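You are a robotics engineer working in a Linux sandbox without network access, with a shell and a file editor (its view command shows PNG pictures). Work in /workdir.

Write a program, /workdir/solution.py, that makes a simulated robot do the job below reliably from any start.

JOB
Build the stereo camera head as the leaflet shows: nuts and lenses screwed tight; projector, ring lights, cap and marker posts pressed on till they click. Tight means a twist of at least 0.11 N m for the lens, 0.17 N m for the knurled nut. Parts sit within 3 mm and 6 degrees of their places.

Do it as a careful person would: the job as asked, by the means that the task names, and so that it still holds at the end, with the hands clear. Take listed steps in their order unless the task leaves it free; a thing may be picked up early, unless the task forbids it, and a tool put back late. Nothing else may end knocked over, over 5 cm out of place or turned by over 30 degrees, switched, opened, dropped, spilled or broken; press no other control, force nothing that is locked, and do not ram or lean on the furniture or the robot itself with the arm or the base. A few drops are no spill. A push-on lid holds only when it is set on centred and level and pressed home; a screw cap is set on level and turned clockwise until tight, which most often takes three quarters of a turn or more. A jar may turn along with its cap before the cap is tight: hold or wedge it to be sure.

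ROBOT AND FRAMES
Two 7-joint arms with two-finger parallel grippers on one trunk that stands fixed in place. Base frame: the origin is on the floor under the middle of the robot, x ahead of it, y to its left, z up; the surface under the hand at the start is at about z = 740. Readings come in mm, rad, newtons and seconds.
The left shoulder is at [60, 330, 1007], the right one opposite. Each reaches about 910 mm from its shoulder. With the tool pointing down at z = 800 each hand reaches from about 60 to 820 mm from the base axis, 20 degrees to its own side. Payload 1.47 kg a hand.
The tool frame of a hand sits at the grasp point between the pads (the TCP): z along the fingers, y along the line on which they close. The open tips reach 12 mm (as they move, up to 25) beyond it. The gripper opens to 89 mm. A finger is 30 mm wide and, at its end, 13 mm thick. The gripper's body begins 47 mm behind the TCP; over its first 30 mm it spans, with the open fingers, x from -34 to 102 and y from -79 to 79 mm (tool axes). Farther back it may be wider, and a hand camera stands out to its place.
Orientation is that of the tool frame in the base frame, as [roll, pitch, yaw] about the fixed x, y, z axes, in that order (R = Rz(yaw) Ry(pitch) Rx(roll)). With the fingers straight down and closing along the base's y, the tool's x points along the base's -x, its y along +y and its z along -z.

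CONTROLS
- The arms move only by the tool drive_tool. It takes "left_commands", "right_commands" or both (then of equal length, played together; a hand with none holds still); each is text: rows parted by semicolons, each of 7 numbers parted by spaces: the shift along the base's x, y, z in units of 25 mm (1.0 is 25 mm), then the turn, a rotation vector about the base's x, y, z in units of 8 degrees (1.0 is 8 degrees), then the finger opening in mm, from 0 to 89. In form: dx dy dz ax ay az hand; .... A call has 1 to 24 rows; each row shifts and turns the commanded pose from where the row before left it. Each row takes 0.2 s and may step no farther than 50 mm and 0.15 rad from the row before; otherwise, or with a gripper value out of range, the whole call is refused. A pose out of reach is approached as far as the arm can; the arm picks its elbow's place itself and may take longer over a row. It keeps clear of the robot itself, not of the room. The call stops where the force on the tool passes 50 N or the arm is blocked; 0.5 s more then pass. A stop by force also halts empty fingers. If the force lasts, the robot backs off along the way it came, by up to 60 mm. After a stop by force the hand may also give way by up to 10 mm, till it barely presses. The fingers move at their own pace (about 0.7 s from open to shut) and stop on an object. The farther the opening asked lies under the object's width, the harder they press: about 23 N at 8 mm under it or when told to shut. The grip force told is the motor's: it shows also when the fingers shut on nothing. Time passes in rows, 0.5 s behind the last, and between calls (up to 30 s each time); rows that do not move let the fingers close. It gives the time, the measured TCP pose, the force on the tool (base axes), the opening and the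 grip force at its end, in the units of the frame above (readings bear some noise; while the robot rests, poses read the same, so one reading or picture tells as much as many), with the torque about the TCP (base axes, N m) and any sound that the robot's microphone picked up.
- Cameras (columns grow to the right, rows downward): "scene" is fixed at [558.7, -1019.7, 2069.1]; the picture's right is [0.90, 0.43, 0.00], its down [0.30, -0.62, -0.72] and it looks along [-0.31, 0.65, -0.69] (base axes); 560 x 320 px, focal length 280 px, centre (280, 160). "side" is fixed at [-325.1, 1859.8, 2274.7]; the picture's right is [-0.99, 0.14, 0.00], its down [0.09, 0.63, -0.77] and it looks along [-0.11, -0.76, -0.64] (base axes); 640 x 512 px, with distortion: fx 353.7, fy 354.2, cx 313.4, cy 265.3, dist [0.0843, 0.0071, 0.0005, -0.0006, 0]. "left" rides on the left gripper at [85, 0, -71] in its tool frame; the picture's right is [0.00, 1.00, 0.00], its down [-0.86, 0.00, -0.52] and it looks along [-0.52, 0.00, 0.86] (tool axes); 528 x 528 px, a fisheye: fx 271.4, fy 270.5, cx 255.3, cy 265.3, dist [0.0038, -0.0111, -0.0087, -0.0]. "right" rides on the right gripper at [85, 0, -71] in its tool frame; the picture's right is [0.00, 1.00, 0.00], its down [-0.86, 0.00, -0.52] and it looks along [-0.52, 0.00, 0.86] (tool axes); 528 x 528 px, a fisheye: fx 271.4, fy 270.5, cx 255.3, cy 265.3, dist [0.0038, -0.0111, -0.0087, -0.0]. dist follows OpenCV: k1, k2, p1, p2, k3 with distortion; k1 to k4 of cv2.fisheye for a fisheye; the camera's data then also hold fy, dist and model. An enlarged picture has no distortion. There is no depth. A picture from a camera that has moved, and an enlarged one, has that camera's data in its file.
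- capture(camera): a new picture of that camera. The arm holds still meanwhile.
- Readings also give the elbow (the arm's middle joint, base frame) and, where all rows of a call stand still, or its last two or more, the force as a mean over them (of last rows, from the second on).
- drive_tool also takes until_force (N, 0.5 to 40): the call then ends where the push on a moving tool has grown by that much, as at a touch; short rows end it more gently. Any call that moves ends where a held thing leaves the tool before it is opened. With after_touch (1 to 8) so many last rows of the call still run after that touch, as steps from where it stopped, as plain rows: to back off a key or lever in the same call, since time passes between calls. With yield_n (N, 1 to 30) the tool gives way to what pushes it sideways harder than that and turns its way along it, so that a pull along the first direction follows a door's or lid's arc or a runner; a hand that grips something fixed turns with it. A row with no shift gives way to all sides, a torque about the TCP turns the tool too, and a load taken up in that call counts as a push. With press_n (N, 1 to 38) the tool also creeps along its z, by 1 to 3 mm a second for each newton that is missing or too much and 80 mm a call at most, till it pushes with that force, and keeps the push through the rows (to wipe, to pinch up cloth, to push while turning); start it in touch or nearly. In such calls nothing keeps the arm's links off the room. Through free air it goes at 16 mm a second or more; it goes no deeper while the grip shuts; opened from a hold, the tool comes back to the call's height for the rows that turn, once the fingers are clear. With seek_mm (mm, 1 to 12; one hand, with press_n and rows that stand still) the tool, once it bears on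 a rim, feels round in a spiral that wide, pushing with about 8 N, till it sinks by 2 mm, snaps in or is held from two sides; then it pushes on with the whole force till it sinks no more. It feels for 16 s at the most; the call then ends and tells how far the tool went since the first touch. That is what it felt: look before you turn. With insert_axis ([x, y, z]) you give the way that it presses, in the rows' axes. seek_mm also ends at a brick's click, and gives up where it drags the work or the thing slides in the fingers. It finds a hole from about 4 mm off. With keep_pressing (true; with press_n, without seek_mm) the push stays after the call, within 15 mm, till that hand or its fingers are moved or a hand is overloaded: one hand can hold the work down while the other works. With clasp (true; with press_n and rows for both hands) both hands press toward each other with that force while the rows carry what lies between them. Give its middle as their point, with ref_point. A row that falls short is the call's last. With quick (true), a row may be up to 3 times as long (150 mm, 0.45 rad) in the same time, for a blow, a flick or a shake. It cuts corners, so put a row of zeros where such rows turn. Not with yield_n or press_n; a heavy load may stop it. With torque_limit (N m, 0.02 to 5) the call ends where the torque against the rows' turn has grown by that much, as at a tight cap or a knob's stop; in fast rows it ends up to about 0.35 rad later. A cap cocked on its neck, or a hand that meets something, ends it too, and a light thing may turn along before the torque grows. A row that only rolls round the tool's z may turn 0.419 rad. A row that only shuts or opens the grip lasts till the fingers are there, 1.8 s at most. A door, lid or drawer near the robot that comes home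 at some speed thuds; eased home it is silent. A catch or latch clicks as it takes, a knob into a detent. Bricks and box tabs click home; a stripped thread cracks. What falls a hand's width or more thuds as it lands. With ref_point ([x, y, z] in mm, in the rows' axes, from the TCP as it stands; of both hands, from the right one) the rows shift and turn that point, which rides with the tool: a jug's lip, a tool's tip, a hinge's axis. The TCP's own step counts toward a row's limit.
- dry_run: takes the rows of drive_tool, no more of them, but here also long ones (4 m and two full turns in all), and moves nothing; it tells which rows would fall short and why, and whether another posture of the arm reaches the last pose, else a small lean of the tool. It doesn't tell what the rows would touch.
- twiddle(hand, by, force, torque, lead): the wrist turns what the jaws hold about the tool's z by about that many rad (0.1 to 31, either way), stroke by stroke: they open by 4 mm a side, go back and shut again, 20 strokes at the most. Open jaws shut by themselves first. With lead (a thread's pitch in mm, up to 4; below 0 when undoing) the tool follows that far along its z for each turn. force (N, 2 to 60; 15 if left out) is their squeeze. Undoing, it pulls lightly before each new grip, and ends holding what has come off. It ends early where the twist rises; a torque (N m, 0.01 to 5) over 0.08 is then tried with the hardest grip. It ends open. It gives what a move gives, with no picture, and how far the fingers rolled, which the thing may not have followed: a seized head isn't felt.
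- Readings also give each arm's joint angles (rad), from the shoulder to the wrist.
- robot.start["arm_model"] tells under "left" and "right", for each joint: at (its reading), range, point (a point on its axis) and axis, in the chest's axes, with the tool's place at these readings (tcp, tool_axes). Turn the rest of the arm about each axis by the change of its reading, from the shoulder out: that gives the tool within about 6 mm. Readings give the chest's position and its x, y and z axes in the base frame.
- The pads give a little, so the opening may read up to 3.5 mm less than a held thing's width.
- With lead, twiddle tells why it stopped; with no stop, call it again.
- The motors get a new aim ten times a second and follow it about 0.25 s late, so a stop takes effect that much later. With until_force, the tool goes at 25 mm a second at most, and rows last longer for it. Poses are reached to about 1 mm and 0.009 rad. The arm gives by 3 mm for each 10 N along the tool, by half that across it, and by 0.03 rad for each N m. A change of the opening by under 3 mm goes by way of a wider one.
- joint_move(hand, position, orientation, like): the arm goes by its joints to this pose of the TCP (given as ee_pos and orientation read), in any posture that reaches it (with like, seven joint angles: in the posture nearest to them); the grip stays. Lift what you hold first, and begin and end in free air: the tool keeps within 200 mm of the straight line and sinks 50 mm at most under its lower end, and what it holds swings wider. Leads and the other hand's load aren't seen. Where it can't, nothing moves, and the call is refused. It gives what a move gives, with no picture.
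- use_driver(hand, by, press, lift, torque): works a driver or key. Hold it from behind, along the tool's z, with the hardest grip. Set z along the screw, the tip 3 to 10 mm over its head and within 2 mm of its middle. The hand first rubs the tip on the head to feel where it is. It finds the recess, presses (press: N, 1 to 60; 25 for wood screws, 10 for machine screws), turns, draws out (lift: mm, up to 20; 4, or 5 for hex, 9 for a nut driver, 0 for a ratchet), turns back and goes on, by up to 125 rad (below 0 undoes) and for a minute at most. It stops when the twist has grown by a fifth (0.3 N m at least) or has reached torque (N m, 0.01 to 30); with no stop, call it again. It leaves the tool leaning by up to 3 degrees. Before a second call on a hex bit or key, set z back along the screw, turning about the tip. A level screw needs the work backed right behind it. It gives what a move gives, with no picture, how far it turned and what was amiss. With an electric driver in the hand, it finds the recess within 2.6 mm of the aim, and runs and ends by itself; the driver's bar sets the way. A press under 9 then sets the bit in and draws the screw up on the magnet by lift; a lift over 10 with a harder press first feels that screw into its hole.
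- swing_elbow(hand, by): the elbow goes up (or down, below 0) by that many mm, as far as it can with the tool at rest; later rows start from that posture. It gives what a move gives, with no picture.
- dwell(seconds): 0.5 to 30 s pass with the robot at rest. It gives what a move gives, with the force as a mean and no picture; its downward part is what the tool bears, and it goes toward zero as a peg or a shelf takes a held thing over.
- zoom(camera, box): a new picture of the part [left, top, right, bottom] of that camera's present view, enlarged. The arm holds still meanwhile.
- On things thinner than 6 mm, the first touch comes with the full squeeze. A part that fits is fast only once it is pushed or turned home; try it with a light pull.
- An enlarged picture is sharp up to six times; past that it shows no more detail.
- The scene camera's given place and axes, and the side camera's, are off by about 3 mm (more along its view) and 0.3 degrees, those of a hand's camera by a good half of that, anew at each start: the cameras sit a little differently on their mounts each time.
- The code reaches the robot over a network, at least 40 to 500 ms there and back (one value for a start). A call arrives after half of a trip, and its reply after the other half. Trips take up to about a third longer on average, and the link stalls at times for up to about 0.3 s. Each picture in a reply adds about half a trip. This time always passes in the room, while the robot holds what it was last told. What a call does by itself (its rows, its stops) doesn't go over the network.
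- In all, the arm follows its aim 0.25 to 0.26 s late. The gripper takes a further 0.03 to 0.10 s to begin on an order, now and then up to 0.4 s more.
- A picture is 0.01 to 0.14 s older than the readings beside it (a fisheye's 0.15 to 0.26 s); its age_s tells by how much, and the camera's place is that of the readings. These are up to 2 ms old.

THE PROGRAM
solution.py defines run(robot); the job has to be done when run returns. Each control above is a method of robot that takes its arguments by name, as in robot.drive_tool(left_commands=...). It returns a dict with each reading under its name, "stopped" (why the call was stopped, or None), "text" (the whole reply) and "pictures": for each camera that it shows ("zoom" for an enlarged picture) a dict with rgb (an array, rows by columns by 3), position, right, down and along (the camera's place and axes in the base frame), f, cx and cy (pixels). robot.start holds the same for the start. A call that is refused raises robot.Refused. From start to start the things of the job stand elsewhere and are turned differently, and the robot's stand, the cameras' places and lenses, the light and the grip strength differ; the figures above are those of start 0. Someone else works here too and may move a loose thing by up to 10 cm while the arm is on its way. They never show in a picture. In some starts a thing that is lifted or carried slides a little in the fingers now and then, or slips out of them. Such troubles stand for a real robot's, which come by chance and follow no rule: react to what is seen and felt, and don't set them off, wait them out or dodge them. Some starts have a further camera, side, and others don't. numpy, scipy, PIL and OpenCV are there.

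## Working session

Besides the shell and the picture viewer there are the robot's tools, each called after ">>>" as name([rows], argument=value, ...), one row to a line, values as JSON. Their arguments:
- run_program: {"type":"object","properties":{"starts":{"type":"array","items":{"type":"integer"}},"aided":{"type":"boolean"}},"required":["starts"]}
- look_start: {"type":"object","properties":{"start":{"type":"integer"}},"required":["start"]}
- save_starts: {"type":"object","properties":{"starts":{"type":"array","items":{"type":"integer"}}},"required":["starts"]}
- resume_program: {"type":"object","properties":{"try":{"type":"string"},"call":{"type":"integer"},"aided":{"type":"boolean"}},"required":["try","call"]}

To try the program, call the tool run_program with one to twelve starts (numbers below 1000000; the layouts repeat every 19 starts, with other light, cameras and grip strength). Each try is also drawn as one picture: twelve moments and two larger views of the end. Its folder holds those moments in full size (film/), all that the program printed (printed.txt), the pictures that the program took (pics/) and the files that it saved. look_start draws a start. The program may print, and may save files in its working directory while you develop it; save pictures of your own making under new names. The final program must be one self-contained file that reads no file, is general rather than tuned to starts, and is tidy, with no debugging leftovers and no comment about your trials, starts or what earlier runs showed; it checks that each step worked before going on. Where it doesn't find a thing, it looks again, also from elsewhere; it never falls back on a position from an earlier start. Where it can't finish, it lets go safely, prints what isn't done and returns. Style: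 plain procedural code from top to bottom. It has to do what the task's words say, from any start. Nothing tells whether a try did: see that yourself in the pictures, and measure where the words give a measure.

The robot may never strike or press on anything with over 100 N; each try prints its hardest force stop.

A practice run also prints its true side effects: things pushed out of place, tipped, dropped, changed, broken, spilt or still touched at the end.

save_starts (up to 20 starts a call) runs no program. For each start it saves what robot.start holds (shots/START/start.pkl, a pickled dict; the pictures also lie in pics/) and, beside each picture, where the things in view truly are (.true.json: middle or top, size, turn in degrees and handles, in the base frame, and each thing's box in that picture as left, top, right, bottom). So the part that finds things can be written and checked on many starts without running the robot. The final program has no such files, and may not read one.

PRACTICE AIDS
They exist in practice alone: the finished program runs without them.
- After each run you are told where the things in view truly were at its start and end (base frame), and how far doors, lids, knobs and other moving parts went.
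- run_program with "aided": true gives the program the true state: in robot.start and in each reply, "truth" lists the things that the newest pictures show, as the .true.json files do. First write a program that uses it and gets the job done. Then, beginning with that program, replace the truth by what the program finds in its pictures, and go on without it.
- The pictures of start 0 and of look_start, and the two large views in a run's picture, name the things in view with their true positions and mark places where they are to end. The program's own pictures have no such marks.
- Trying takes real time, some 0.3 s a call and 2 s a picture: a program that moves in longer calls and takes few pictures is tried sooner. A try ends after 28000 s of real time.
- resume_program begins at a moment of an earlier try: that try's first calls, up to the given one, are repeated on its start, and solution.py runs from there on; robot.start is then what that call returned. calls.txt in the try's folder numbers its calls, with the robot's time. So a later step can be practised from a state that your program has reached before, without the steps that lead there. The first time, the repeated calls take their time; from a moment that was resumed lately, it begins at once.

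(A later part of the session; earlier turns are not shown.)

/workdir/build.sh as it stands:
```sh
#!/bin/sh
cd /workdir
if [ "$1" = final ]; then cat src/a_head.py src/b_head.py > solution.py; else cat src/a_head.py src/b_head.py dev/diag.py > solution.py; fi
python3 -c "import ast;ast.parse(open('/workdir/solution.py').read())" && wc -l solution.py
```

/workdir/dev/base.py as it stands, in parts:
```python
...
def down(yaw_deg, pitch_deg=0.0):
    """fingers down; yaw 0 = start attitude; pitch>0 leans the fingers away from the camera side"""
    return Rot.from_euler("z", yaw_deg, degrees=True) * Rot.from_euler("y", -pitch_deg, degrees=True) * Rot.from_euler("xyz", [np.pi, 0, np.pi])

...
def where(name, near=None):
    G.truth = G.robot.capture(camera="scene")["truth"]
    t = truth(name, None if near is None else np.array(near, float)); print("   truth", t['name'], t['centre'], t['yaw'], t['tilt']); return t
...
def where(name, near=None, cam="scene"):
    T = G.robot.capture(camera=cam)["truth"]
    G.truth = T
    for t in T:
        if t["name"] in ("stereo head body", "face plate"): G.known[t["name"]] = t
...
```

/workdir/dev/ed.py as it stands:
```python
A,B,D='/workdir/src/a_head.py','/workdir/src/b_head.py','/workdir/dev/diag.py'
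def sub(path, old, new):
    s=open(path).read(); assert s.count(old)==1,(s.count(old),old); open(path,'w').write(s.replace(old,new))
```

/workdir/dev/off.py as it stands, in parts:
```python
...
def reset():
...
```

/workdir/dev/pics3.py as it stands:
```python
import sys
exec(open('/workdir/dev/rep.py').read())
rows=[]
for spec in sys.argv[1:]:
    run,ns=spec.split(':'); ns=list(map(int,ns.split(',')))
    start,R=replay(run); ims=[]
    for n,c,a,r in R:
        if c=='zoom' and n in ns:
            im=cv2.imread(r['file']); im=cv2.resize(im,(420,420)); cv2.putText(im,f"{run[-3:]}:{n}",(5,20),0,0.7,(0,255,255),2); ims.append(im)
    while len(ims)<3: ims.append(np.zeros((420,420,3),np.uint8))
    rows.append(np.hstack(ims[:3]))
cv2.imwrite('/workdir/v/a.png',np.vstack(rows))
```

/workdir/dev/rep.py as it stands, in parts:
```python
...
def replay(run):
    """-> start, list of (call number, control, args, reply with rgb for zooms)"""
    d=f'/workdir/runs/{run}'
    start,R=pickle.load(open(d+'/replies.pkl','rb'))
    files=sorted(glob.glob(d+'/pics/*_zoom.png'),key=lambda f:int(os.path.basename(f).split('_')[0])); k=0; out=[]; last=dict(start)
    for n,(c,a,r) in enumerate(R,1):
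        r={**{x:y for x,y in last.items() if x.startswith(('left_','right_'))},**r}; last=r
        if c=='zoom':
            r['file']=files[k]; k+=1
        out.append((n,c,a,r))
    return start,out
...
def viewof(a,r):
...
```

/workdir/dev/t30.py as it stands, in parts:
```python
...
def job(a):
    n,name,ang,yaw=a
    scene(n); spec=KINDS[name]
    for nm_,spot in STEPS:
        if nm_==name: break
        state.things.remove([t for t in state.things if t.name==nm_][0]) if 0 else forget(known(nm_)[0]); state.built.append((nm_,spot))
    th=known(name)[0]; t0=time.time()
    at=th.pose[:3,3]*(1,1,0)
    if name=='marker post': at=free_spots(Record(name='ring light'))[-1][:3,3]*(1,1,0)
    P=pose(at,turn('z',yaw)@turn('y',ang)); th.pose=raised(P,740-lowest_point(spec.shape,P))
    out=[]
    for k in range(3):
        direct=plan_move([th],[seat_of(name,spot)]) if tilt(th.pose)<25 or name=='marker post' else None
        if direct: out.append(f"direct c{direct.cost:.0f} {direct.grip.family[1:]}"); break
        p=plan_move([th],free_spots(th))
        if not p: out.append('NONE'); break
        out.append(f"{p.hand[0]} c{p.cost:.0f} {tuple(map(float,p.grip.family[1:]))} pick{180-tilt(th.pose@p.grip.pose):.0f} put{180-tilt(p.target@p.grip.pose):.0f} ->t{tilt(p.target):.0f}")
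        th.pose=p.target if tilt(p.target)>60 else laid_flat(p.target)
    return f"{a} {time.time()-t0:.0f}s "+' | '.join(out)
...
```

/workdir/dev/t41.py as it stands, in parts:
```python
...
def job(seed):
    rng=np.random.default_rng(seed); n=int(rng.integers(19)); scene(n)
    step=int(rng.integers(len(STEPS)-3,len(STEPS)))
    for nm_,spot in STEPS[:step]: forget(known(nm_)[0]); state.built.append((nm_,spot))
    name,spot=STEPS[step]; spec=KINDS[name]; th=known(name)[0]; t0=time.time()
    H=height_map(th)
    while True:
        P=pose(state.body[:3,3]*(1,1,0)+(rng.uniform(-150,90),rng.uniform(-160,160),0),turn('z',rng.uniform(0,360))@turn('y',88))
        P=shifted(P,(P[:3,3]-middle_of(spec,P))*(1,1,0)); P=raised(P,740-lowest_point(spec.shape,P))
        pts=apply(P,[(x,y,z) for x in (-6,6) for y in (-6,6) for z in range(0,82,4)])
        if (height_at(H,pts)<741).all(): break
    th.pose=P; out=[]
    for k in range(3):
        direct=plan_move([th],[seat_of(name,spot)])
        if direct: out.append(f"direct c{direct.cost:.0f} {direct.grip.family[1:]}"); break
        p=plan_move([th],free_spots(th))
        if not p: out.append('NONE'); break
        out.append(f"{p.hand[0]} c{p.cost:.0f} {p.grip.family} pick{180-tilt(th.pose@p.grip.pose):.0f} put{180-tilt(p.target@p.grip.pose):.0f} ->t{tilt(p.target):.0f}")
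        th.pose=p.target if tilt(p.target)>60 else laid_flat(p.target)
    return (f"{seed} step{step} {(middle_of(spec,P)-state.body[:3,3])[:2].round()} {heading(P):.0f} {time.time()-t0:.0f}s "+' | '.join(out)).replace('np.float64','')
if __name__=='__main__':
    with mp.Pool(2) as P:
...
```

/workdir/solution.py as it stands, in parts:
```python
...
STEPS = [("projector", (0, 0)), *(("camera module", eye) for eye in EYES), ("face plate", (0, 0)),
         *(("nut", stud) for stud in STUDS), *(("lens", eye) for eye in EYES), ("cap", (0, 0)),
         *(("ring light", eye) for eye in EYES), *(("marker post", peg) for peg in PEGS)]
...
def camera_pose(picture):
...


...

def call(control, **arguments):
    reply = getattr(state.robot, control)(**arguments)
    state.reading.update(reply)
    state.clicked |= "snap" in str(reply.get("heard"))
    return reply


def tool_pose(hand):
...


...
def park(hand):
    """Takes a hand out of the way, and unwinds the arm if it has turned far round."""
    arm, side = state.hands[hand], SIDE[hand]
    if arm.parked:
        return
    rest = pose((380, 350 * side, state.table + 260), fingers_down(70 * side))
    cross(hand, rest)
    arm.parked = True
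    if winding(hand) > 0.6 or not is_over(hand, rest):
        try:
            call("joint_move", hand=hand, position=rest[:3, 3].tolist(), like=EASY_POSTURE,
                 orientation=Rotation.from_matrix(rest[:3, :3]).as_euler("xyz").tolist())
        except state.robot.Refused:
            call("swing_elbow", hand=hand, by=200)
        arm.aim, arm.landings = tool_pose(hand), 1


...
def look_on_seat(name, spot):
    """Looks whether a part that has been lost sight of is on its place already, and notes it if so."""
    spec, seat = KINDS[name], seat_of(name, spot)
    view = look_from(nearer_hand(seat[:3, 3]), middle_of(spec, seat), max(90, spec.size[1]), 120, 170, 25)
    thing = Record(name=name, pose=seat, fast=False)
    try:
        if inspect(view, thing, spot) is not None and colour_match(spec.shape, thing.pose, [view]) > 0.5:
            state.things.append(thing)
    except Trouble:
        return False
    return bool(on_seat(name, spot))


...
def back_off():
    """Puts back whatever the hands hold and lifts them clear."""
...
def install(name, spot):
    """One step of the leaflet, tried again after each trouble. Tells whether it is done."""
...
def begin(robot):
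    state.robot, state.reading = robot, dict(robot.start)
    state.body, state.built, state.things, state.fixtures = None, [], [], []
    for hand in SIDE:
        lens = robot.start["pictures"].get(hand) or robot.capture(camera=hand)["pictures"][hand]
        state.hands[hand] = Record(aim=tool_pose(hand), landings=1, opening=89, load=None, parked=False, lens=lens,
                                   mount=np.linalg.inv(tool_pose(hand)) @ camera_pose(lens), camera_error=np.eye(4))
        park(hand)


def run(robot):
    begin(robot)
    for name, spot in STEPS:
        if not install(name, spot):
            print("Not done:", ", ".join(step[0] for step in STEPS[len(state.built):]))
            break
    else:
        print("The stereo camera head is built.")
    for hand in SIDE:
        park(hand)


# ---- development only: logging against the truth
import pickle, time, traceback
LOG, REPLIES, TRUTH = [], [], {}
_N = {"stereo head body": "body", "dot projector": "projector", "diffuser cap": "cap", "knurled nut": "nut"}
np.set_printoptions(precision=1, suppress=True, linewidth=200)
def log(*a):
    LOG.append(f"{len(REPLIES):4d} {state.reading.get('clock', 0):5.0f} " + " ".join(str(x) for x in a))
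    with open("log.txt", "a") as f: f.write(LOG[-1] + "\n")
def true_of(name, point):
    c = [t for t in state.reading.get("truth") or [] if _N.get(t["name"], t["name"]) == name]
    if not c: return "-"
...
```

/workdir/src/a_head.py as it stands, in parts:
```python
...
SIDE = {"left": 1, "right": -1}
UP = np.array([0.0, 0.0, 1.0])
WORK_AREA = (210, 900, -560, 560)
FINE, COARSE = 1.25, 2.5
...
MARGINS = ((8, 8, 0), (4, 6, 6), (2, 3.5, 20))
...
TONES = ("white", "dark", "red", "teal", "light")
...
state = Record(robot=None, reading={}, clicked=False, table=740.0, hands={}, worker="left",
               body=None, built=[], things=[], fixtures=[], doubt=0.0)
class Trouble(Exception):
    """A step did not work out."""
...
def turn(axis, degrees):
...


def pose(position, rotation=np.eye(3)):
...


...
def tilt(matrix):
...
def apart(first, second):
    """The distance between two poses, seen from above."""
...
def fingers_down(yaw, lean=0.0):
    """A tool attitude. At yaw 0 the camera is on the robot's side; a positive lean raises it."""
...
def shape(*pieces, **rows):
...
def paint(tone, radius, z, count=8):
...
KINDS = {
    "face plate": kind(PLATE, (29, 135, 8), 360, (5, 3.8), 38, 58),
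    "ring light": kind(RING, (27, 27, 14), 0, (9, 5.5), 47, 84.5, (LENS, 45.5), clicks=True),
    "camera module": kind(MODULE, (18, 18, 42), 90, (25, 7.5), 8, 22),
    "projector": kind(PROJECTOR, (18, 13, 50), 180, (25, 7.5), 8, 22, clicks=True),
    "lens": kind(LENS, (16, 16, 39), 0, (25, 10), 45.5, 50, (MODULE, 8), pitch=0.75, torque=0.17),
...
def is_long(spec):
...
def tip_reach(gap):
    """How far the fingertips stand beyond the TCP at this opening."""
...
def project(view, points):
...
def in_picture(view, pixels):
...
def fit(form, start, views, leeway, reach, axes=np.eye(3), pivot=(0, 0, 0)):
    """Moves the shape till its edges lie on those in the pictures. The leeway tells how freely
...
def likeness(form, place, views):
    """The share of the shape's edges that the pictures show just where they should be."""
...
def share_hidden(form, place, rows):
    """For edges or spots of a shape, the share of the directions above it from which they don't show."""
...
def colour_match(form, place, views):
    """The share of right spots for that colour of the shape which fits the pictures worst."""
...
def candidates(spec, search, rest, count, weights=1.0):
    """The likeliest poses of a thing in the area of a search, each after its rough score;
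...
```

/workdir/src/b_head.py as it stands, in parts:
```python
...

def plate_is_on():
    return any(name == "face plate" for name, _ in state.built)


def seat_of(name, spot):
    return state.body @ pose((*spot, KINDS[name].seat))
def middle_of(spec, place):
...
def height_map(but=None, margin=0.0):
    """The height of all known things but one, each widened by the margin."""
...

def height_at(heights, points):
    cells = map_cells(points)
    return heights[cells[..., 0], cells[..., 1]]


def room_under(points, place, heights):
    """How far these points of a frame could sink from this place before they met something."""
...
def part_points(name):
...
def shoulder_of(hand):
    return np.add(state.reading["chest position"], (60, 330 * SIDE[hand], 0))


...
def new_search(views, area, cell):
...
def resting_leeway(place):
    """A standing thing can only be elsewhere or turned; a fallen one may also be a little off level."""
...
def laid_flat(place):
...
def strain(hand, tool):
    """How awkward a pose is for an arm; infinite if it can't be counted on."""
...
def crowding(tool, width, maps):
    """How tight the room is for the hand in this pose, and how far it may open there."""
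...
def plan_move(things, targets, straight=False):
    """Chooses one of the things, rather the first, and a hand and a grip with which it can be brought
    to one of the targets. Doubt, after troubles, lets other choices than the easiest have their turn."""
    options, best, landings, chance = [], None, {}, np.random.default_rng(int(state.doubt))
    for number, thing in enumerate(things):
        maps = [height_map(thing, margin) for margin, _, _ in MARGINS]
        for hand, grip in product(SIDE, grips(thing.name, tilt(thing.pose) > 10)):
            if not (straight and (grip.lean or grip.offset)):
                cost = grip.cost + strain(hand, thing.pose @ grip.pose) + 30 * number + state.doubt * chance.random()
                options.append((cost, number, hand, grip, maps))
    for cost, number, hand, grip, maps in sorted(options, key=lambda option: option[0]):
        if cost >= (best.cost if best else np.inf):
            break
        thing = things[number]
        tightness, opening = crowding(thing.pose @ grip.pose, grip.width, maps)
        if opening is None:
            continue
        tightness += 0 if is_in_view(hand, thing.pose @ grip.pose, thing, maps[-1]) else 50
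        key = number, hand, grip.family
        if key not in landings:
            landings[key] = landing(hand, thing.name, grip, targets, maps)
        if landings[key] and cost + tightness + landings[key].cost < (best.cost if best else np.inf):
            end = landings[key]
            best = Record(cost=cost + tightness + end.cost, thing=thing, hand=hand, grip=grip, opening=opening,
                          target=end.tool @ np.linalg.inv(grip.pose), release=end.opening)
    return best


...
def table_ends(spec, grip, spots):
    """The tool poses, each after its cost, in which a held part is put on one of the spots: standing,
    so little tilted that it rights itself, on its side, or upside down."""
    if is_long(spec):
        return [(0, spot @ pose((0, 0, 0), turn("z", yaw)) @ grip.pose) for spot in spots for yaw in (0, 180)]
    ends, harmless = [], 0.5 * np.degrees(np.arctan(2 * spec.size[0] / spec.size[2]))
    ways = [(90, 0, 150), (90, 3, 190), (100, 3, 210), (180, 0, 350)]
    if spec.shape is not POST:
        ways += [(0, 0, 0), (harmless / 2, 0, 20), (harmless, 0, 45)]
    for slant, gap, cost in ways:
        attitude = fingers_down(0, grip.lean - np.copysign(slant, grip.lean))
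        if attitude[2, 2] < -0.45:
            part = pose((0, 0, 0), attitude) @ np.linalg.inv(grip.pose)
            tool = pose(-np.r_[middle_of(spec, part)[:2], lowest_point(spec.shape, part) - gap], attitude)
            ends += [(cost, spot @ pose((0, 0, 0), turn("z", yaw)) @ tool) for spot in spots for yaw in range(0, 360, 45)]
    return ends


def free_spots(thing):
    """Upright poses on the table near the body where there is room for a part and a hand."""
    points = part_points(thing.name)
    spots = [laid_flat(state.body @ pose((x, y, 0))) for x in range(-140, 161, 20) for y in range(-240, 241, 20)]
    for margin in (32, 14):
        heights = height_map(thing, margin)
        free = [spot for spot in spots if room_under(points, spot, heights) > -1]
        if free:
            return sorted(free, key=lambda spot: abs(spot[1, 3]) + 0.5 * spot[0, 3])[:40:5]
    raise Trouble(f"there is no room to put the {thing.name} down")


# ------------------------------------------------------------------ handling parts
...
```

```bash
cd /workdir; export OMP_NUM_THREADS=1 OPENBLAS_NUM_THREADS=1; python3 - <<'E'
exec(open('/workdir/dev/ed.py').read())
sub(B,'''    so little tilted that it rights itself, on its side, or upside down."""''','''    so little tilted that it rights itself, on its side with its top toward the robot, or upside down."""''')
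sub(B,'''            ends += [(cost, spot @ pose((0, 0, 0), turn("z", yaw)) @ tool) for spot in spots for yaw in range(0, 360, 45)]
''','''            for spot, yaw in product(spots, range(0, 360, 45)):
                place = spot @ pose((0, 0, 0), turn("z", yaw))
                ends.append((cost + 30 * (slant > 45) * (1 + (place @ part)[0, 2]), place @ tool))
''')
E
timeout 560 python3 dev/t41.py
```

```text
0 step12 [ -85. -147.] 6 9s r c173 ('shaft', 90, 40) pick2 put0 ->t90 | direct c77 ((52.5), -6, 0.3)
1 step12 [  78. -114.] -18 19s r c171 (0, (90.0), 0, 0.65) pick2 put0 ->t90 | r c163 (0, (-90.0), 0, 0.65) pick0 put0 ->t90 | direct c83 ((52.5), -6, 0.3)
2 step11 [82. 59.] 141 9s l c164 ('shaft', -90, 40) pick2 put0 ->t90 | direct c87 ((-30.0), 11, 0.65)
3 step11 [-82.  48.] -109 12s l c188 ('shaft', -90, 40) pick2 put0 ->t90 | direct c87 ((-30.0), 11, 0.65)
4 step13 [-27. 152.] 29 5s NONE
5 step13 [-139. -144.] -0 11s l c169 (0, (-90.0), 0, 0.65) pick2 put0 ->t90 | direct c90 ((-37.5), 11, 0.65)
6 step12 [-68. -42.] 135 4s direct c101 ((-30.0), 11, 0.65)
7 step12 [65. 88.] 81 3s direct c80 ((-30.0), 11, 0.65)
8 step11 [ 87. -58.] -76 3s direct c74 ((-30.0), 11, 0.65)
9 step13 [-81.  33.] -80 17s r c203 ('shaft', -75, 40) pick13 put15 ->t90 | r c163 (0, (-90.0), 0, 0.65) pick0 put0 ->t90 | direct c78 ((52.5), -6, 0.3)
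10 step13 [ 68. -88.] -53 3s direct c77 ((-60.0), 6, 0.3)
11 step11 [-114.  137.] 25 5s direct c84 ((60.0), -6, 0.3)
12 step11 [ 77. -99.] 65 3s direct c75 ((-45.0), 11, 0.65)
13 step13 [ 55. 100.] 94 7s NONE
14 step13 [-63.  65.] -50 8s NONE
15 step13 [  76. -154.] -40 8s r c162 (0, (-90.0), 0, 0.65) pick2 put0 ->t90 | direct c77 ((52.5), -6, 0.3)
16 step12 [  55. -146.] -71 3s direct c68 ((-30.0), 11, 0.65)
17 step13 [ 89. 106.] 13 7s l c171 (0, (90.0), 0, 0.65) pick2 put0 ->t90 | direct c69 ((52.5), -6, 0.3)
18 step12 [83. 20.] -128 7s l c194 ('shaft', -90, 15) pick2 put0 ->t90 | direct c79 ((52.5), -6, 0.3)
19 step12 [ 72. -72.] 22 9s l c186 (0, (-90.0), -11, 0.65) pick2 put0 ->t90 | direct c79 ((52.5), -6, 0.3)
20 step11 [87. 62.] 162 7s l c178 ('shaft', -90, 40) pick2 put0 ->t90 | direct c85 ((-30.0), 11, 0.65)
21 step13 [-123.  147.] -117 2s direct c66 ((45.0), -11, 0.65)
22 step12 [-102. -132.] -125 18s r c166 (0, (-90.0), 0, 0.65) pick2 put0 ->t90 | r c171 (0, (-90.0), 0, 0.65) pick0 put0 ->t90 | r c171 (0, (-90.0), 0, 0.65) pick0 put0 ->t90
23 step13 [  28. -154.] -124 8s r c173 (0, (-82.5), 0, 0.3) pick5 put8 ->t90 | direct c79 ((52.5), -6, 0.3)
```

```bash
cd /workdir; export OMP_NUM_THREADS=1 OPENBLAS_NUM_THREADS=1; python3 - <<'E'
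exec(open('/workdir/dev/ed.py').read())
sub(B,'''    """Upright poses on the table near the body where there is room for a part and a hand."""
    points = part_points(thing.name)
    spots = [laid_flat(state.body @ pose((x, y, 0))) for x in range(-140, 161, 20) for y in range(-240, 241, 20)]
    for margin in (32, 14):
        heights = height_map(thing, margin)
        free = [spot for spot in spots if room_under(points, spot, heights) > -1]
        if free:
''','''    """Upright poses on the table near the body where there is room for a part and a hand."""
    points = part_points(thing.name)
    spots = [laid_flat(state.body @ pose((x, y, 0))) for x in range(-140, 161, 20) for y in range(-240, 241, 20)]
    spots = [spot for spot in spots if apart(spot, thing.pose) > 45]
    for margin in (55, 32, 14)[thing.name != "marker post":]:
        heights = height_map(thing, margin)
        free = [spot for spot in spots if room_under(points, spot, heights) > -1]
        if free:
''')
E
timeout 560 python3 dev/t41.py | grep "|\|NONE"
```

```text
0 step12 [ -85. -147.] 6 11s r c174 ('shaft', 90, 40) pick2 put0 ->t90 | direct c78 ((52.5), -6, 0.3)
1 step12 [  78. -114.] -18 26s r c171 (0, (90.0), 0, 0.65) pick2 put0 ->t90 | r c163 (0, (-90.0), 0, 0.65) pick0 put0 ->t90 | r c161 (0, (-90.0), 0, 0.65) pick0 put0 ->t90
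2 step11 [82. 59.] 141 20s l c164 ('shaft', -90, 40) pick2 put0 ->t90 | l c161 (0, (-90.0), 0, 0.65) pick0 put0 ->t90 | l c170 (0, (-90.0), 0, 0.65) pick0 put0 ->t90
3 step11 [-82.  48.] -109 23s l c188 ('shaft', -90, 40) pick2 put0 ->t90 | l c170 (0, (-90.0), 0, 0.65) pick0 put0 ->t90 | direct c78 ((52.5), -6, 0.3)
4 step13 [-27. 152.] 29 7s NONE
5 step13 [-139. -144.] -0 20s l c169 (0, (-90.0), 0, 0.65) pick2 put0 ->t90 | l c161 (0, (-90.0), 0, 0.65) pick0 put0 ->t90 | l c161 (0, (-90.0), 0, 0.65) pick0 put0 ->t90
9 step13 [-81.  33.] -80 22s r c204 ('shaft', -75, 40) pick13 put15 ->t90 | l c179 (0, (-82.5), 0, 0.3) pick8 put8 ->t90 | l c161 (0, (-90.0), 0, 0.65) pick0 put0 ->t90
13 step13 [ 55. 100.] 94 8s NONE
14 step13 [-63.  65.] -50 10s NONE
15 step13 [  76. -154.] -40 12s r c162 (0, (-90.0), 0, 0.65) pick2 put0 ->t90 | direct c79 ((52.5), -6, 0.3)
17 step13 [ 89. 106.] 13 10s l c171 (0, (90.0), 0, 0.65) pick2 put0 ->t90 | direct c69 ((60.0), -6, 0.3)
18 step12 [83. 20.] -128 18s l c194 ('shaft', -90, 15) pick2 put0 ->t90 | l c161 (0, (-90.0), 0, 0.65) pick0 put0 ->t90 | l c161 (0, (-90.0), 0, 0.65) pick0 put0 ->t90
19 step12 [ 72. -72.] 22 20s l c188 (0, (-90.0), -11, 0.65) pick2 put0 ->t90 | r c164 (0, (-90.0), 0, 0.65) pick0 put0 ->t90 | r c162 (0, (-90.0), 0, 0.65) pick0 put0 ->t90
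20 step11 [87. 62.] 162 16s l c178 ('shaft', -90, 40) pick2 put0 ->t90 | l c161 (0, (-90.0), 0, 0.65) pick0 put0 ->t90 | l c161 (0, (-90.0), 0, 0.65) pick0 put0 ->t90
22 step12 [-102. -132.] -125 19s r c161 (0, (-90.0), 0, 0.65) pick2 put0 ->t90 | r c164 ('shaft', -90, 40) pick0 put0 ->t90 | r c164 ('shaft', -90, 40) pick0 put0 ->t90
23 step13 [  28. -154.] -124 15s r c173 (0, (-82.5), 0, 0.3) pick5 put8 ->t90 | r c170 (0, (-90.0), 0, 0.65) pick0 put0 ->t90 | direct c88 ((-52.5), 6, 0.3)
```

```bash
cd /workdir; export OMP_NUM_THREADS=1 OPENBLAS_NUM_THREADS=1; python3 - <<'E'
exec(open('/workdir/dev/ed.py').read())
sub(B,'''    so little tilted that it rights itself, on its side with its top toward the robot, or upside down."""''','''    so little tilted that it rights itself, on its side with its top along the spot's x, or upside down."""''')
sub(B,'''                place = spot @ pose((0, 0, 0), turn("z", yaw))
                ends.append((cost + 30 * (slant > 45) * (1 + (place @ part)[0, 2]), place @ tool))
''','''                turned = pose((0, 0, 0), turn("z", yaw))
                ends.append((cost + 60 * (slant > 45) * (1 - (turned @ part)[0, 2]), spot @ turned @ tool))
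''')
sub(B,'''def free_spots(thing):
    """Upright poses on the table near the body where there is room for a part and a hand."""
    points = part_points(thing.name)
    spots = [laid_flat(state.body @ pose((x, y, 0))) for x in range(-140, 161, 20) for y in range(-240, 241, 20)]
    spots = [spot for spot in spots if apart(spot, thing.pose) > 45]
    for margin in (55, 32, 14)[thing.name != "marker post":]:
        heights = height_map(thing, margin)
        free = [spot for spot in spots if room_under(points, spot, heights) > -1]
        if free:
            return sorted(free, key=lambda spot: abs(spot[1, 3]) + 0.5 * spot[0, 3])[:40:5]
    raise Trouble(f"there is no room to put the {thing.name} down")
''','''def handy_turn(spec, spot, maps):
    """The spot, turned so that a part lying on it with its top along x is easiest to grip
    at a slant, after the cost of that grip."""
    options, width = [], 2 * spec.size[0]
    for hand, yaw, attitude in product(SIDE, range(0, 360, 30), (fingers_down(0, 45), fingers_down(180, -45))):
        place, tip = spot @ pose((0, 0, 0), turn("z", yaw)), (spec.hold[0] - spec.size[2] / 2, 0, 14)
        tool = place @ pose(tip - attitude[:, 2] * tip_reach(width), attitude)
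        if strain(hand, tool) < np.inf:
            options.append((strain(hand, tool) + crowding(tool, width, maps)[0], place))
    return min(options, key=lambda option: option[0], default=(np.inf, spot))


def free_spots(thing):
    """Upright poses on the table near the body where there is room for a part and a hand."""
    spec, points = KINDS[thing.name], part_points(thing.name)
    spots = [laid_flat(state.body @ pose((x, y, 0))) for x in range(-140, 161, 20) for y in range(-240, 241, 20)]
    for margin in (32, 14):
        heights = height_map(thing, margin)
        free = [spot for spot in spots if room_under(points, spot, heights) > -1]
        free = sorted(free, key=lambda spot: abs(spot[1, 3]) + 0.5 * spot[0, 3])[:60:5]
        if free and is_long(spec):
            return free
        if free:
            maps = height_maps(thing)
            turned = [handy_turn(spec, spot, maps) for spot in free]
            return [spot for cost, spot in turned if cost < np.inf] or free
    raise Trouble(f"there is no room to put the {thing.name} down")
''')
sub(B,'''        maps = [height_map(thing, margin) for margin, _, _ in MARGINS]
        for hand, grip''','''        maps = height_maps(thing)
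        for hand, grip''')
sub(B,'''    maps = [height_map(thing, margin) for margin, _, _ in MARGINS]
    options = []
''','''    maps, options = height_maps(thing), []
''')
sub(B,'''def height_at(heights, points):''','''def height_maps(but):
    return [height_map(but, margin) for margin, _, _ in MARGINS]


def height_at(heights, points):''')
E
sed -i 's/{tuple(map(float,p.grip.family\[1:\]))}/{p.grip.family[1:]}/' dev/t30.py
timeout 570 python3 dev/t41.py | grep "|\|NONE"
```

```text
0 step12 [ -85. -147.] 6 9s r c168 ('shaft', 90, 40) pick2 put0 ->t90 | direct c70 ((-30.0), 11, 0.65)
1 step12 [  78. -114.] -18 12s r c165 (0, (90.0), 0, 0.65) pick2 put0 ->t90 | direct c70 ((-30.0), 11, 0.65)
2 step11 [82. 59.] 141 9s l c162 ('shaft', -90, 40) pick2 put0 ->t90 | direct c73 ((52.5), -6, 0.3)
3 step11 [-82.  48.] -109 14s l c186 ('shaft', -90, 40) pick2 put0 ->t90 | direct c73 ((52.5), -6, 0.3)
4 step13 [-27. 152.] 29 8s NONE
5 step13 [-139. -144.] -0 17s r c165 (0, (90.0), 0, 0.65) pick2 put0 ->t90 | direct c78 ((-37.5), 11, 0.65)
9 step13 [-81.  33.] -80 17s r c200 ('shaft', -75, 40) pick13 put15 ->t90 | direct c77 ((-30.0), 11, 0.65)
13 step13 [ 55. 100.] 94 6s NONE
14 step13 [-63.  65.] -50 14s NONE
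15 step13 [  76. -154.] -40 11s r c161 (0, (-90.0), 0, 0.65) pick2 put0 ->t90 | direct c77 ((-37.5), 11, 0.65)
17 step13 [ 89. 106.] 13 9s l c165 (0, (90.0), 0, 0.65) pick2 put0 ->t90 | direct c70 ((-30.0), 11, 0.65)
18 step12 [83. 20.] -128 11s l c192 ('shaft', -90, 15) pick2 put0 ->t90 | direct c77 ((-37.5), 11, 0.65)
19 step12 [ 72. -72.] 22 10s l c184 (0, (-90.0), -11, 0.65) pick2 put0 ->t90 | direct c75 ((-30.0), 11, 0.65)
20 step11 [87. 62.] 162 8s l c176 ('shaft', -90, 40) pick2 put0 ->t90 | direct c75 ((52.5), -6, 0.3)
22 step12 [-102. -132.] -125 13s r c159 (0, (-90.0), 0, 0.65) pick2 put0 ->t90 | direct c69 ((-30.0), 11, 0.65)
23 step13 [  28. -154.] -124 10s r c172 (0, (-82.5), 0, 0.3) pick5 put8 ->t90 | direct c76 ((-37.5), 11, 0.65)
```

```bash
cd /workdir; export OMP_NUM_THREADS=1 OPENBLAS_NUM_THREADS=1; cat > dev/t42.py <<'E'
exec(open('/workdir/dev/rep.py').read())
import multiprocessing as mp
def job(run):
    start,R=replay(run); reset(); state.reading={'chest position':[0,0,1007.]}
    Z=[(a,r) for n,k,a,r in R if k=='zoom'][:8]; S=new_search([viewof(a,r) for a,r in Z],WORK_AREA,FINE)
    spec=KINDS['marker post']; out=[]
    for rough,guess in candidates(spec,S,pose(UP*8),7):
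        views=[v for v in S.views if in_picture(v,project(v,middle_of(spec,guess)))]
        p=fit(spec.shape,guess,views,resting_leeway(guess),3.5)
        out.append((round(float(rough*likeness(spec.shape,p,views)*colour_match(spec.shape,p,views)),2),p[:2,3].round().astype(int).tolist()))
    return run,sorted(out,reverse=True)[:5]
if __name__=='__main__':
    with mp.Pool(2) as P:
        for r in P.imap(job,[os.path.basename(d) for d in sorted(glob.glob('/workdir/runs/027_*')+glob.glob('/workdir/runs/023_*')) if os.path.exists(d+'/replies.pkl')]): print(r,flush=True)
E
timeout 570 python3 dev/t42.py
```

```text
multiprocessing.pool.RemoteTraceback: 
"""
Traceback (most recent call last):
  File "/workdir/dev/t42.py", line 4, in job
    start,R=replay(run); reset(); state.reading={'chest position':[0,0,1007.]}
            ~~~~~~^^^^^
  File "<string>", line 11, in replay
IndexError: list index out of range
"""

The above exception was the direct cause of the following exception:

Traceback (most recent call last):
  File "/workdir/dev/t42.py", line 14, in <module>
    for r in P.imap(job,[os.path.basename(d) for d in sorted(glob.glob('/workdir/runs/027_*')+glob.glob('/workdir/runs/023_*')) if os.path.exists(d+'/replies.pkl')]): print(r,flush=True)
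             ~~~~~~^^^^^^^^^^^^^^^^^^^^^^^^^^^^^^^^^^^^^^^^^^^^^^^^^^^^^^^^^^^^^^^^^^^^^^^^^^^^^^^^^^^^^^^^^^^^^^^^^^^^^^^^^^^^^^^^^^^^^^^^^^^^^^^^^^^^^^^^^^^^^^^^^^
IndexError: list index out of range
```

```bash
cd /workdir; export OMP_NUM_THREADS=1 OPENBLAS_NUM_THREADS=1; timeout 575 python3 dev/t30.py | sed 's/np.float64//g'
```

```text
(3, 'ring light', 90, 40) 15s l c61 ((75.0), 0, 1) pick15 put56 ->t19 | direct c44 (22, 0, 0.3)
(10, 'ring light', 90, 200) 15s l c74 ((-82.5), 0, 1) pick8 put45 ->t38 | direct c6 (0, 0, 1)
(3, 'ring light', 180, 40) 41s l c223 ((-127.5), 11, 1) pick52 put37 ->t90 | r c57 ((-52.5), 0, 1) pick38 put34 ->t19 | direct c2 (0, 0, 1)
(10, 'ring light', 180, 200) 47s l c214 ((150.0), -11, 1) pick30 put60 ->t90 | r c56 ((-52.5), 0, 1) pick38 put34 ->t19 | direct c0 (0, 0, 1)
(3, 'camera module', 90, 40) 4s l c76 ((60.0), 0, 0.65) pick30 put60 ->t0 | direct c4 (0, 0, 1)
(10, 'camera module', 90, 200) 10s l c166 ((-90.0), 0, 1) pick0 put0 ->t90 | r c47 ((-45.0), 0, 1) pick45 put45 ->t0 | direct c1 (0, 0, 1)
(3, 'camera module', 180, 40) 13s l c232 ((135.0), 0, 0.3) pick45 put45 ->t90 | r c47 ((-30.0), 0, 1) pick60 put30 ->t0 | direct c3 (0, 0, 1)
(10, 'camera module', 180, 200) 10s l c203 ((150.0), 0, 1) pick30 put60 ->t90 | r c47 ((-45.0), 0, 1) pick45 put45 ->t0 | direct c1 (0, 0, 1)
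(3, 'projector', 90, 40) 3s l c60 ((52.5), 0, 1) pick37 put52 ->t0 | direct c5 (0, 0, 1)
(10, 'projector', 90, 200) 4s l c57 ((60.0), 0, 1) pick30 put60 ->t0 | direct c5 (0, 0, 1)
(3, 'projector', 180, 40) 15s l c207 ((135.0), 0, 1) pick45 put45 ->t90 | r c48 ((-45.0), 0, 1) pick45 put45 ->t0 | direct c5 (0, 0, 1)
(10, 'projector', 180, 200) 14s r c212 ((142.5), 6, 1) pick38 put53 ->t90 | r c54 ((-37.5), 6, 1) pick52 put38 ->t0 | direct c3 (0, 0, 1)
(3, 'lens', 90, 40) 11s l c56 ((52.5), 0, 0.65) pick37 put52 ->t0 | direct c18 (14, 0, 1)
(10, 'lens', 90, 200) 18s l c64 ((-30.0), 0, 0.3) pick60 put30 ->t0 | direct c6 (0, 0, 1)
(3, 'lens', 180, 40) 27s l c218 ((142.5), 6, 1) pick38 put52 ->t90 | r c54 ((-45.0), 0, 0.65) pick45 put45 ->t0 | direct c2 (0, 0, 1)
(10, 'lens', 180, 200) 56s l c207 ((-120.0), 0, 0.65) pick60 put30 ->t90 | l c54 ((-45.0), 0, 0.65) pick45 put45 ->t0 | direct c6 (0, 0, 1)
(3, 'marker post', 88, 40) 11s r c199 (105, 28) pick17 put15 ->t90 | direct c81 ((-30.0), 11, 0.3)
(10, 'marker post', 88, 200) 13s r c160 ((-90.0), 0, 0.65) pick2 put0 ->t90 | direct c71 ((-52.5), 6, 0.3)
(3, 'cap', 90, 40) 12s r c108 ((90.0), 0, 0.3) pick0 put57 ->t33 | direct c25 (0, 0, 1)
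(10, 'cap', 90, 200) 50s r c152 ((-90.0), 0, 1) pick0 put0 ->t90 | r c68 ((-45.0), 0, 0.65) pick45 put28 ->t17 | direct c22 (0, 0, 1)
(3, 'cap', 180, 40) 42s r c273 ((-120.0), 11, 0.65) pick60 put30 ->t90 | l c60 ((-37.5), 0, 1) pick52 put21 ->t17 | direct c21 (0, 0, 1)
(10, 'cap', 180, 200) 71s r c264 ((-120.0), 11, 0.65) pick60 put30 ->t90 | l c59 ((-30.0), 0, 1) pick60 put13 ->t17 | direct c23 (0, 0, 1)
(3, 'nut', 90, 40) 11s l c99 ((90.0), 6, 1) pick0 put62 ->t28 | direct c36 (14, 0, 0.65)
(10, 'nut', 90, 200) 28s l c69 ((75.0), 6, 1) pick15 put61 ->t14 | direct c8 (0, 0, 1)
(3, 'nut', 180, 40) 46s l c262 ((-120.0), 6, 0.65) pick60 put30 ->t90 | r c65 ((60.0), 6, 0.65) pick30 put60 ->t0 | direct c7 (7, 0, 1)
(10, 'nut', 180, 200) 72s l c253 ((150.0), 0, 0.3) pick30 put60 ->t90 | r c64 ((-30.0), 0, 0.3) pick60 put30 ->t0 | direct c0 (0, 0, 1)
```

```bash
cd /workdir; export OMP_NUM_THREADS=1 OPENBLAS_NUM_THREADS=1; df -h /workdir | tail -1; du -sh runs; sed -i "s/+glob.glob('\/workdir\/runs\/023_\*')/+glob.glob('\/workdir\/runs\/026_*')/" dev/t42.py; timeout 570 python3 dev/t42.py
```

```text
/dev/vda        252G  3.1G   79G   4% /
1.7G	runs
('026_start153', [(0.25, [410, -11]), (0.2, [410, 49]), (0.15, [414, -67]), (0.09, [658, -123]), (0.07, [729, -482])])
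('026_start154', [(0.45, [360, -47]), (0.35, [360, -108]), (0.24, [361, -168]), (0.05, [675, 348]), (0.05, [600, -140])])
('026_start157', [(0.38, [361, 29]), (0.33, [361, 89]), (0.29, [360, 150]), (0.15, [600, 178]), (0.1, [606, 231])])
('026_start162', [(0.26, [310, 50]), (0.22, [312, -74]), (0.2, [309, -12]), (0.05, [634, -503]), (0.04, [656, 380])])
('027_start190', [(0.38, [460, -71]), (0.37, [460, -11]), (0.33, [460, 49]), (0.03, [592, 274]), (0.01, [692, -459])])
('027_start193', [(0.32, [459, -19]), (0.31, [459, 41]), (0.24, [459, 101]), (0.1, [689, -405]), (0.07, [683, 144])])
('027_start195', [(0.29, [357, 147]), (0.16, [357, 26]), (0.15, [358, 86]), (0.13, [598, 175]), (0.1, [603, 229])])
('027_start197', [(0.3, [362, 147]), (0.17, [361, 29]), (0.13, [362, 87]), (0.08, [669, -401]), (0.05, [655, 11])])
('027_start198', [(0.43, [411, -20]), (0.33, [410, 40]), (0.25, [410, 100]), (0.05, [716, -447]), (0.05, [691, -169])])
('027_start199', [(0.36, [409, -18]), (0.28, [409, 42]), (0.18, [409, 102]), (0.05, [691, 162]), (0.02, [608, 284])])
('027_start202', [(0.45, [412, 41]), (0.42, [412, -19]), (0.33, [411, 101]), (0.05, [717, -451]), (0.05, [692, 433])])
('027_start203', [(0.08, [412, 96]), (0.06, [716, -452]), (0.05, [788, 158]), (0.04, [640, 125]), (0.03, [654, -38])])
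('027_start204', [(0.27, [409, -8]), (0.23, [409, -68]), (0.21, [408, 52]), (0.06, [728, -482]), (0.06, [692, 383])])
('027_start205', [(0.43, [410, -21]), (0.42, [410, 39]), (0.28, [410, 99]), (0.09, [443, -156]), (0.07, [661, 146])])
('027_start206', [(0.31, [458, -10]), (0.29, [459, 50]), (0.29, [459, -70]), (0.11, [673, 319]), (0.06, [688, -147])])
('027_start207', [(0.43, [461, -19]), (0.4, [461, 41]), (0.25, [461, 100]), (0.1, [689, -409]), (0.02, [889, -82])])
```

```bash
cd /workdir; export OMP_NUM_THREADS=1 OPENBLAS_NUM_THREADS=1; cat > dev/t43.py <<'E'
exec(open('/workdir/dev/rep.py').read())
import multiprocessing as mp
NEW=telling_spots
def OLD(form,place):
    spots=shape(form,paint("light", 4, 80.5, 4), paint("light", 9.1, 71.8))['spots']
    return spots[share_hidden(form, place, spots) < np.where(spots[:, 3] == TONES.index("dark"), 0.5, 0.3)]
def job(run):
    global telling_spots
    start,R=replay(run); reset(); state.reading={'chest position':[0,0,1007.]}
    Z=[(a,r) for n,k,a,r in R if k=='zoom'][:8]; S=new_search([viewof(a,r) for a,r in Z],WORK_AREA,FINE)
    spec=KINDS['marker post']; res=run
    for telling_spots in (OLD,NEW):
        out=[]
        for rough,guess in candidates(spec,S,pose(UP*8),7):
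            views=[v for v in S.views if in_picture(v,project(v,middle_of(spec,guess)))]
            p=fit(spec.shape,guess,views,resting_leeway(guess),3.5)
            f=np.array([rough,likeness(spec.shape,p,views),colour_match(spec.shape,p,views)])
            out.append((round(float(f.prod()),2),p[:2,3].round().astype(int).tolist(),str(f)))
        res+='\n    '+str(sorted(out,reverse=True)[:4])
    return res
if __name__=='__main__':
    with mp.Pool(2) as P:
        for r in P.imap(job,['027_start203','027_start197','027_start195','026_start153','027_start199']): print(r,flush=True)
E
timeout 570 python3 dev/t43.py; python3 dev/pics3.py 027_start203:7,8,9 027_start203:10,13,15
```

```text
027_start203
    [(0.08, [412, 96], '[0.26 0.43 0.71]'), (0.06, [716, -452], '[0.3  0.19 1.  ]'), (0.05, [691, 536], '[0.24 0.26 0.81]'), (0.04, [692, 431], '[0.25 0.2  0.83]')]
    [(0.08, [412, 96], '[0.26 0.43 0.71]'), (0.06, [716, -452], '[0.3  0.19 1.  ]'), (0.05, [788, 158], '[0.36 0.35 0.43]'), (0.04, [640, 125], '[0.27 0.28 0.54]')]
027_start197
    [(0.3, [362, 147], '[0.59 0.67 0.74]'), (0.17, [361, 29], '[0.39 0.56 0.77]'), (0.13, [362, 87], '[0.35 0.5  0.77]'), (0.08, [669, -401], '[0.32 0.25 1.  ]')]
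    [(0.3, [362, 147], '[0.59 0.67 0.74]'), (0.17, [361, 29], '[0.39 0.56 0.77]'), (0.13, [362, 87], '[0.35 0.5  0.77]'), (0.08, [669, -401], '[0.32 0.25 1.  ]')]
027_start195
    [(0.29, [357, 147], '[0.62 0.65 0.7 ]'), (0.16, [357, 26], '[0.37 0.52 0.82]'), (0.15, [358, 86], '[0.37 0.54 0.77]'), (0.1, [603, 229], '[0.43 0.4  0.57]')]
    [(0.29, [357, 147], '[0.62 0.65 0.7 ]'), (0.16, [357, 26], '[0.37 0.52 0.82]'), (0.15, [358, 86], '[0.37 0.54 0.77]'), (0.13, [598, 175], '[0.51 0.36 0.71]')]
026_start153
    [(0.25, [410, -11], '[0.43 0.6  1.  ]'), (0.2, [410, 49], '[0.37 0.6  0.88]'), (0.15, [414, -67], '[0.41 0.51 0.69]'), (0.08, [658, -123], '[0.45 0.26 0.7 ]')]
    [(0.25, [410, -11], '[0.43 0.6  1.  ]'), (0.2, [410, 49], '[0.37 0.6  0.88]'), (0.15, [414, -67], '[0.41 0.51 0.69]'), (0.09, [658, -123], '[0.47 0.26 0.7 ]')]
027_start199
    [(0.36, [409, -18], '[0.55 0.67 0.98]'), (0.28, [409, 42], '[0.45 0.66 0.92]'), (0.18, [409, 102], '[0.36 0.62 0.79]'), (0.07, [756, -233], '[0.41 0.35 0.5 ]')]
    [(0.36, [409, -18], '[0.55 0.67 0.98]'), (0.28, [409, 42], '[0.45 0.66 0.92]'), (0.18, [409, 102], '[0.36 0.62 0.79]'), (0.05, [691, 162], '[0.36 0.28 0.46]')]
```

View /workdir/v/a.png

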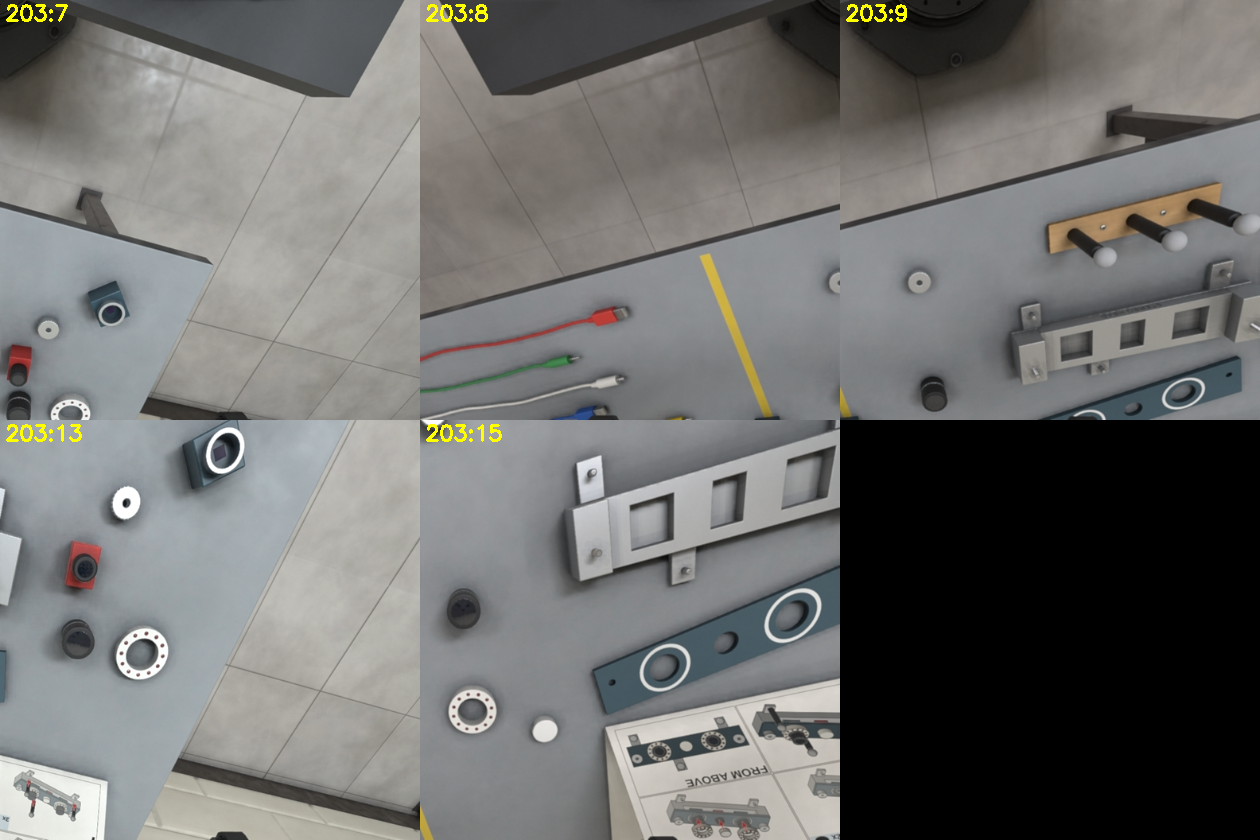

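```bash
cd /workdir; export OMP_NUM_THREADS=1 OPENBLAS_NUM_THREADS=1; python3 - <<'E'
exec(open('/workdir/dev/ed.py').read())
sub(B,'''def call(control, **arguments):
    reply = getattr(state.robot, control)(**arguments)
''','''def call(control, **arguments):
    try:
        reply = getattr(state.robot, control)(**arguments)
    except state.robot.Refused as refusal:
        raise Trouble(f"{control} was refused: {refusal}") from refusal
''')
sub(B,'''        except state.robot.Refused:
            call("swing_elbow"''','''        except Trouble:
            call("swing_elbow"''')
sub(B,'''                                   mount=np.linalg.inv(tool_pose(hand)) @ camera_pose(lens), camera_error=np.eye(4))
        park(hand)


def run(robot):
    begin(robot)
    for name, spot in STEPS:
        if not install(name, spot):
            print("Not done:", ", ".join(step[0] for step in STEPS[len(state.built):]))
            break
    else:
        print("The stereo camera head is built.")
    for hand in SIDE:
        park(hand)
''','''                                   mount=np.linalg.inv(tool_pose(hand)) @ camera_pose(lens), camera_error=np.eye(4))


def clear_hands():
    """Parks both hands. One that is stopped on its way backs off and tries again."""
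    for hand, _ in product(SIDE, range(3)):
        try:
            park(hand)
        except Trouble:
            state.worker = hand
            back_off()


def run(robot):
    begin(robot)
    try:
        clear_hands()
        for name, spot in STEPS:
            if not install(name, spot):
                break
        clear_hands()
    except Trouble as trouble:
        print(f"Stopping: {trouble}.")
    left_over = [name for name, _ in STEPS[len(state.built):]]
    print("Not done: " + ", ".join(left_over) + "." if left_over else "The stereo camera head is built.")
''')
E
./build.sh final; awk 'length>120{print FILENAME": "FNR": "length": "$0}' solution.py; python3 - <<'E'
import ast,collections,re
src=open('/workdir/solution.py').read(); T=ast.parse(src)
names=collections.Counter(n.id for n in ast.walk(T) if isinstance(n,ast.Name) and isinstance(n.ctx,ast.Load))
for n in T.body:
    if isinstance(n,(ast.FunctionDef,ast.ClassDef)) and not names[n.name]: print('unused',n.name)
    if isinstance(n,ast.Assign):
        for t in ast.walk(n.targets[0]):
            if isinstance(t,ast.Name) and not names[t.id]: print('unused',t.id)
for f in ast.walk(T):
    if isinstance(f,ast.FunctionDef):
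        st={n.id for n in ast.walk(f) if isinstance(n,ast.Name) and isinstance(n.ctx,ast.Store)}|{a.arg for a in f.args.args}
        ld={n.id for n in ast.walk(f) if isinstance(n,ast.Name) and isinstance(n.ctx,ast.Load)}
        if st-ld-{'_'}: print(f.name,st-ld-{'_'})
E
```

```text
1706 solution.py
solution.py: 1579: 123:         plan = (tilt(thing.pose) < 25 or name in ("marker post", "face plate") or number > 1) and plan_move(things, [seat])
unused plate_is_on
unused run
```

```bash
cd /workdir; export OMP_NUM_THREADS=1 OPENBLAS_NUM_THREADS=1; python3 - <<'E'
exec(open('/workdir/dev/ed.py').read())
sub(B,'''def plate_is_on():
    return any(name == "face plate" for name, _ in state.built)


''','')
sub(B,'''        plan = (tilt(thing.pose) < 25 or name in ("marker post", "face plate") or number > 1) and plan_move(things, [seat])
''','''        directly = tilt(thing.pose) < 25 or name in ("marker post", "face plate") or number > 1
        plan = directly and plan_move(things, [seat])
''')
E
grep -n plate_is_on dev/diag.py dev/exp2.py; ./build.sh; cp src/a_head.py dev/a_v6.py; cp src/b_head.py dev/b_v6.py
```

```text
1794 solution.py
```

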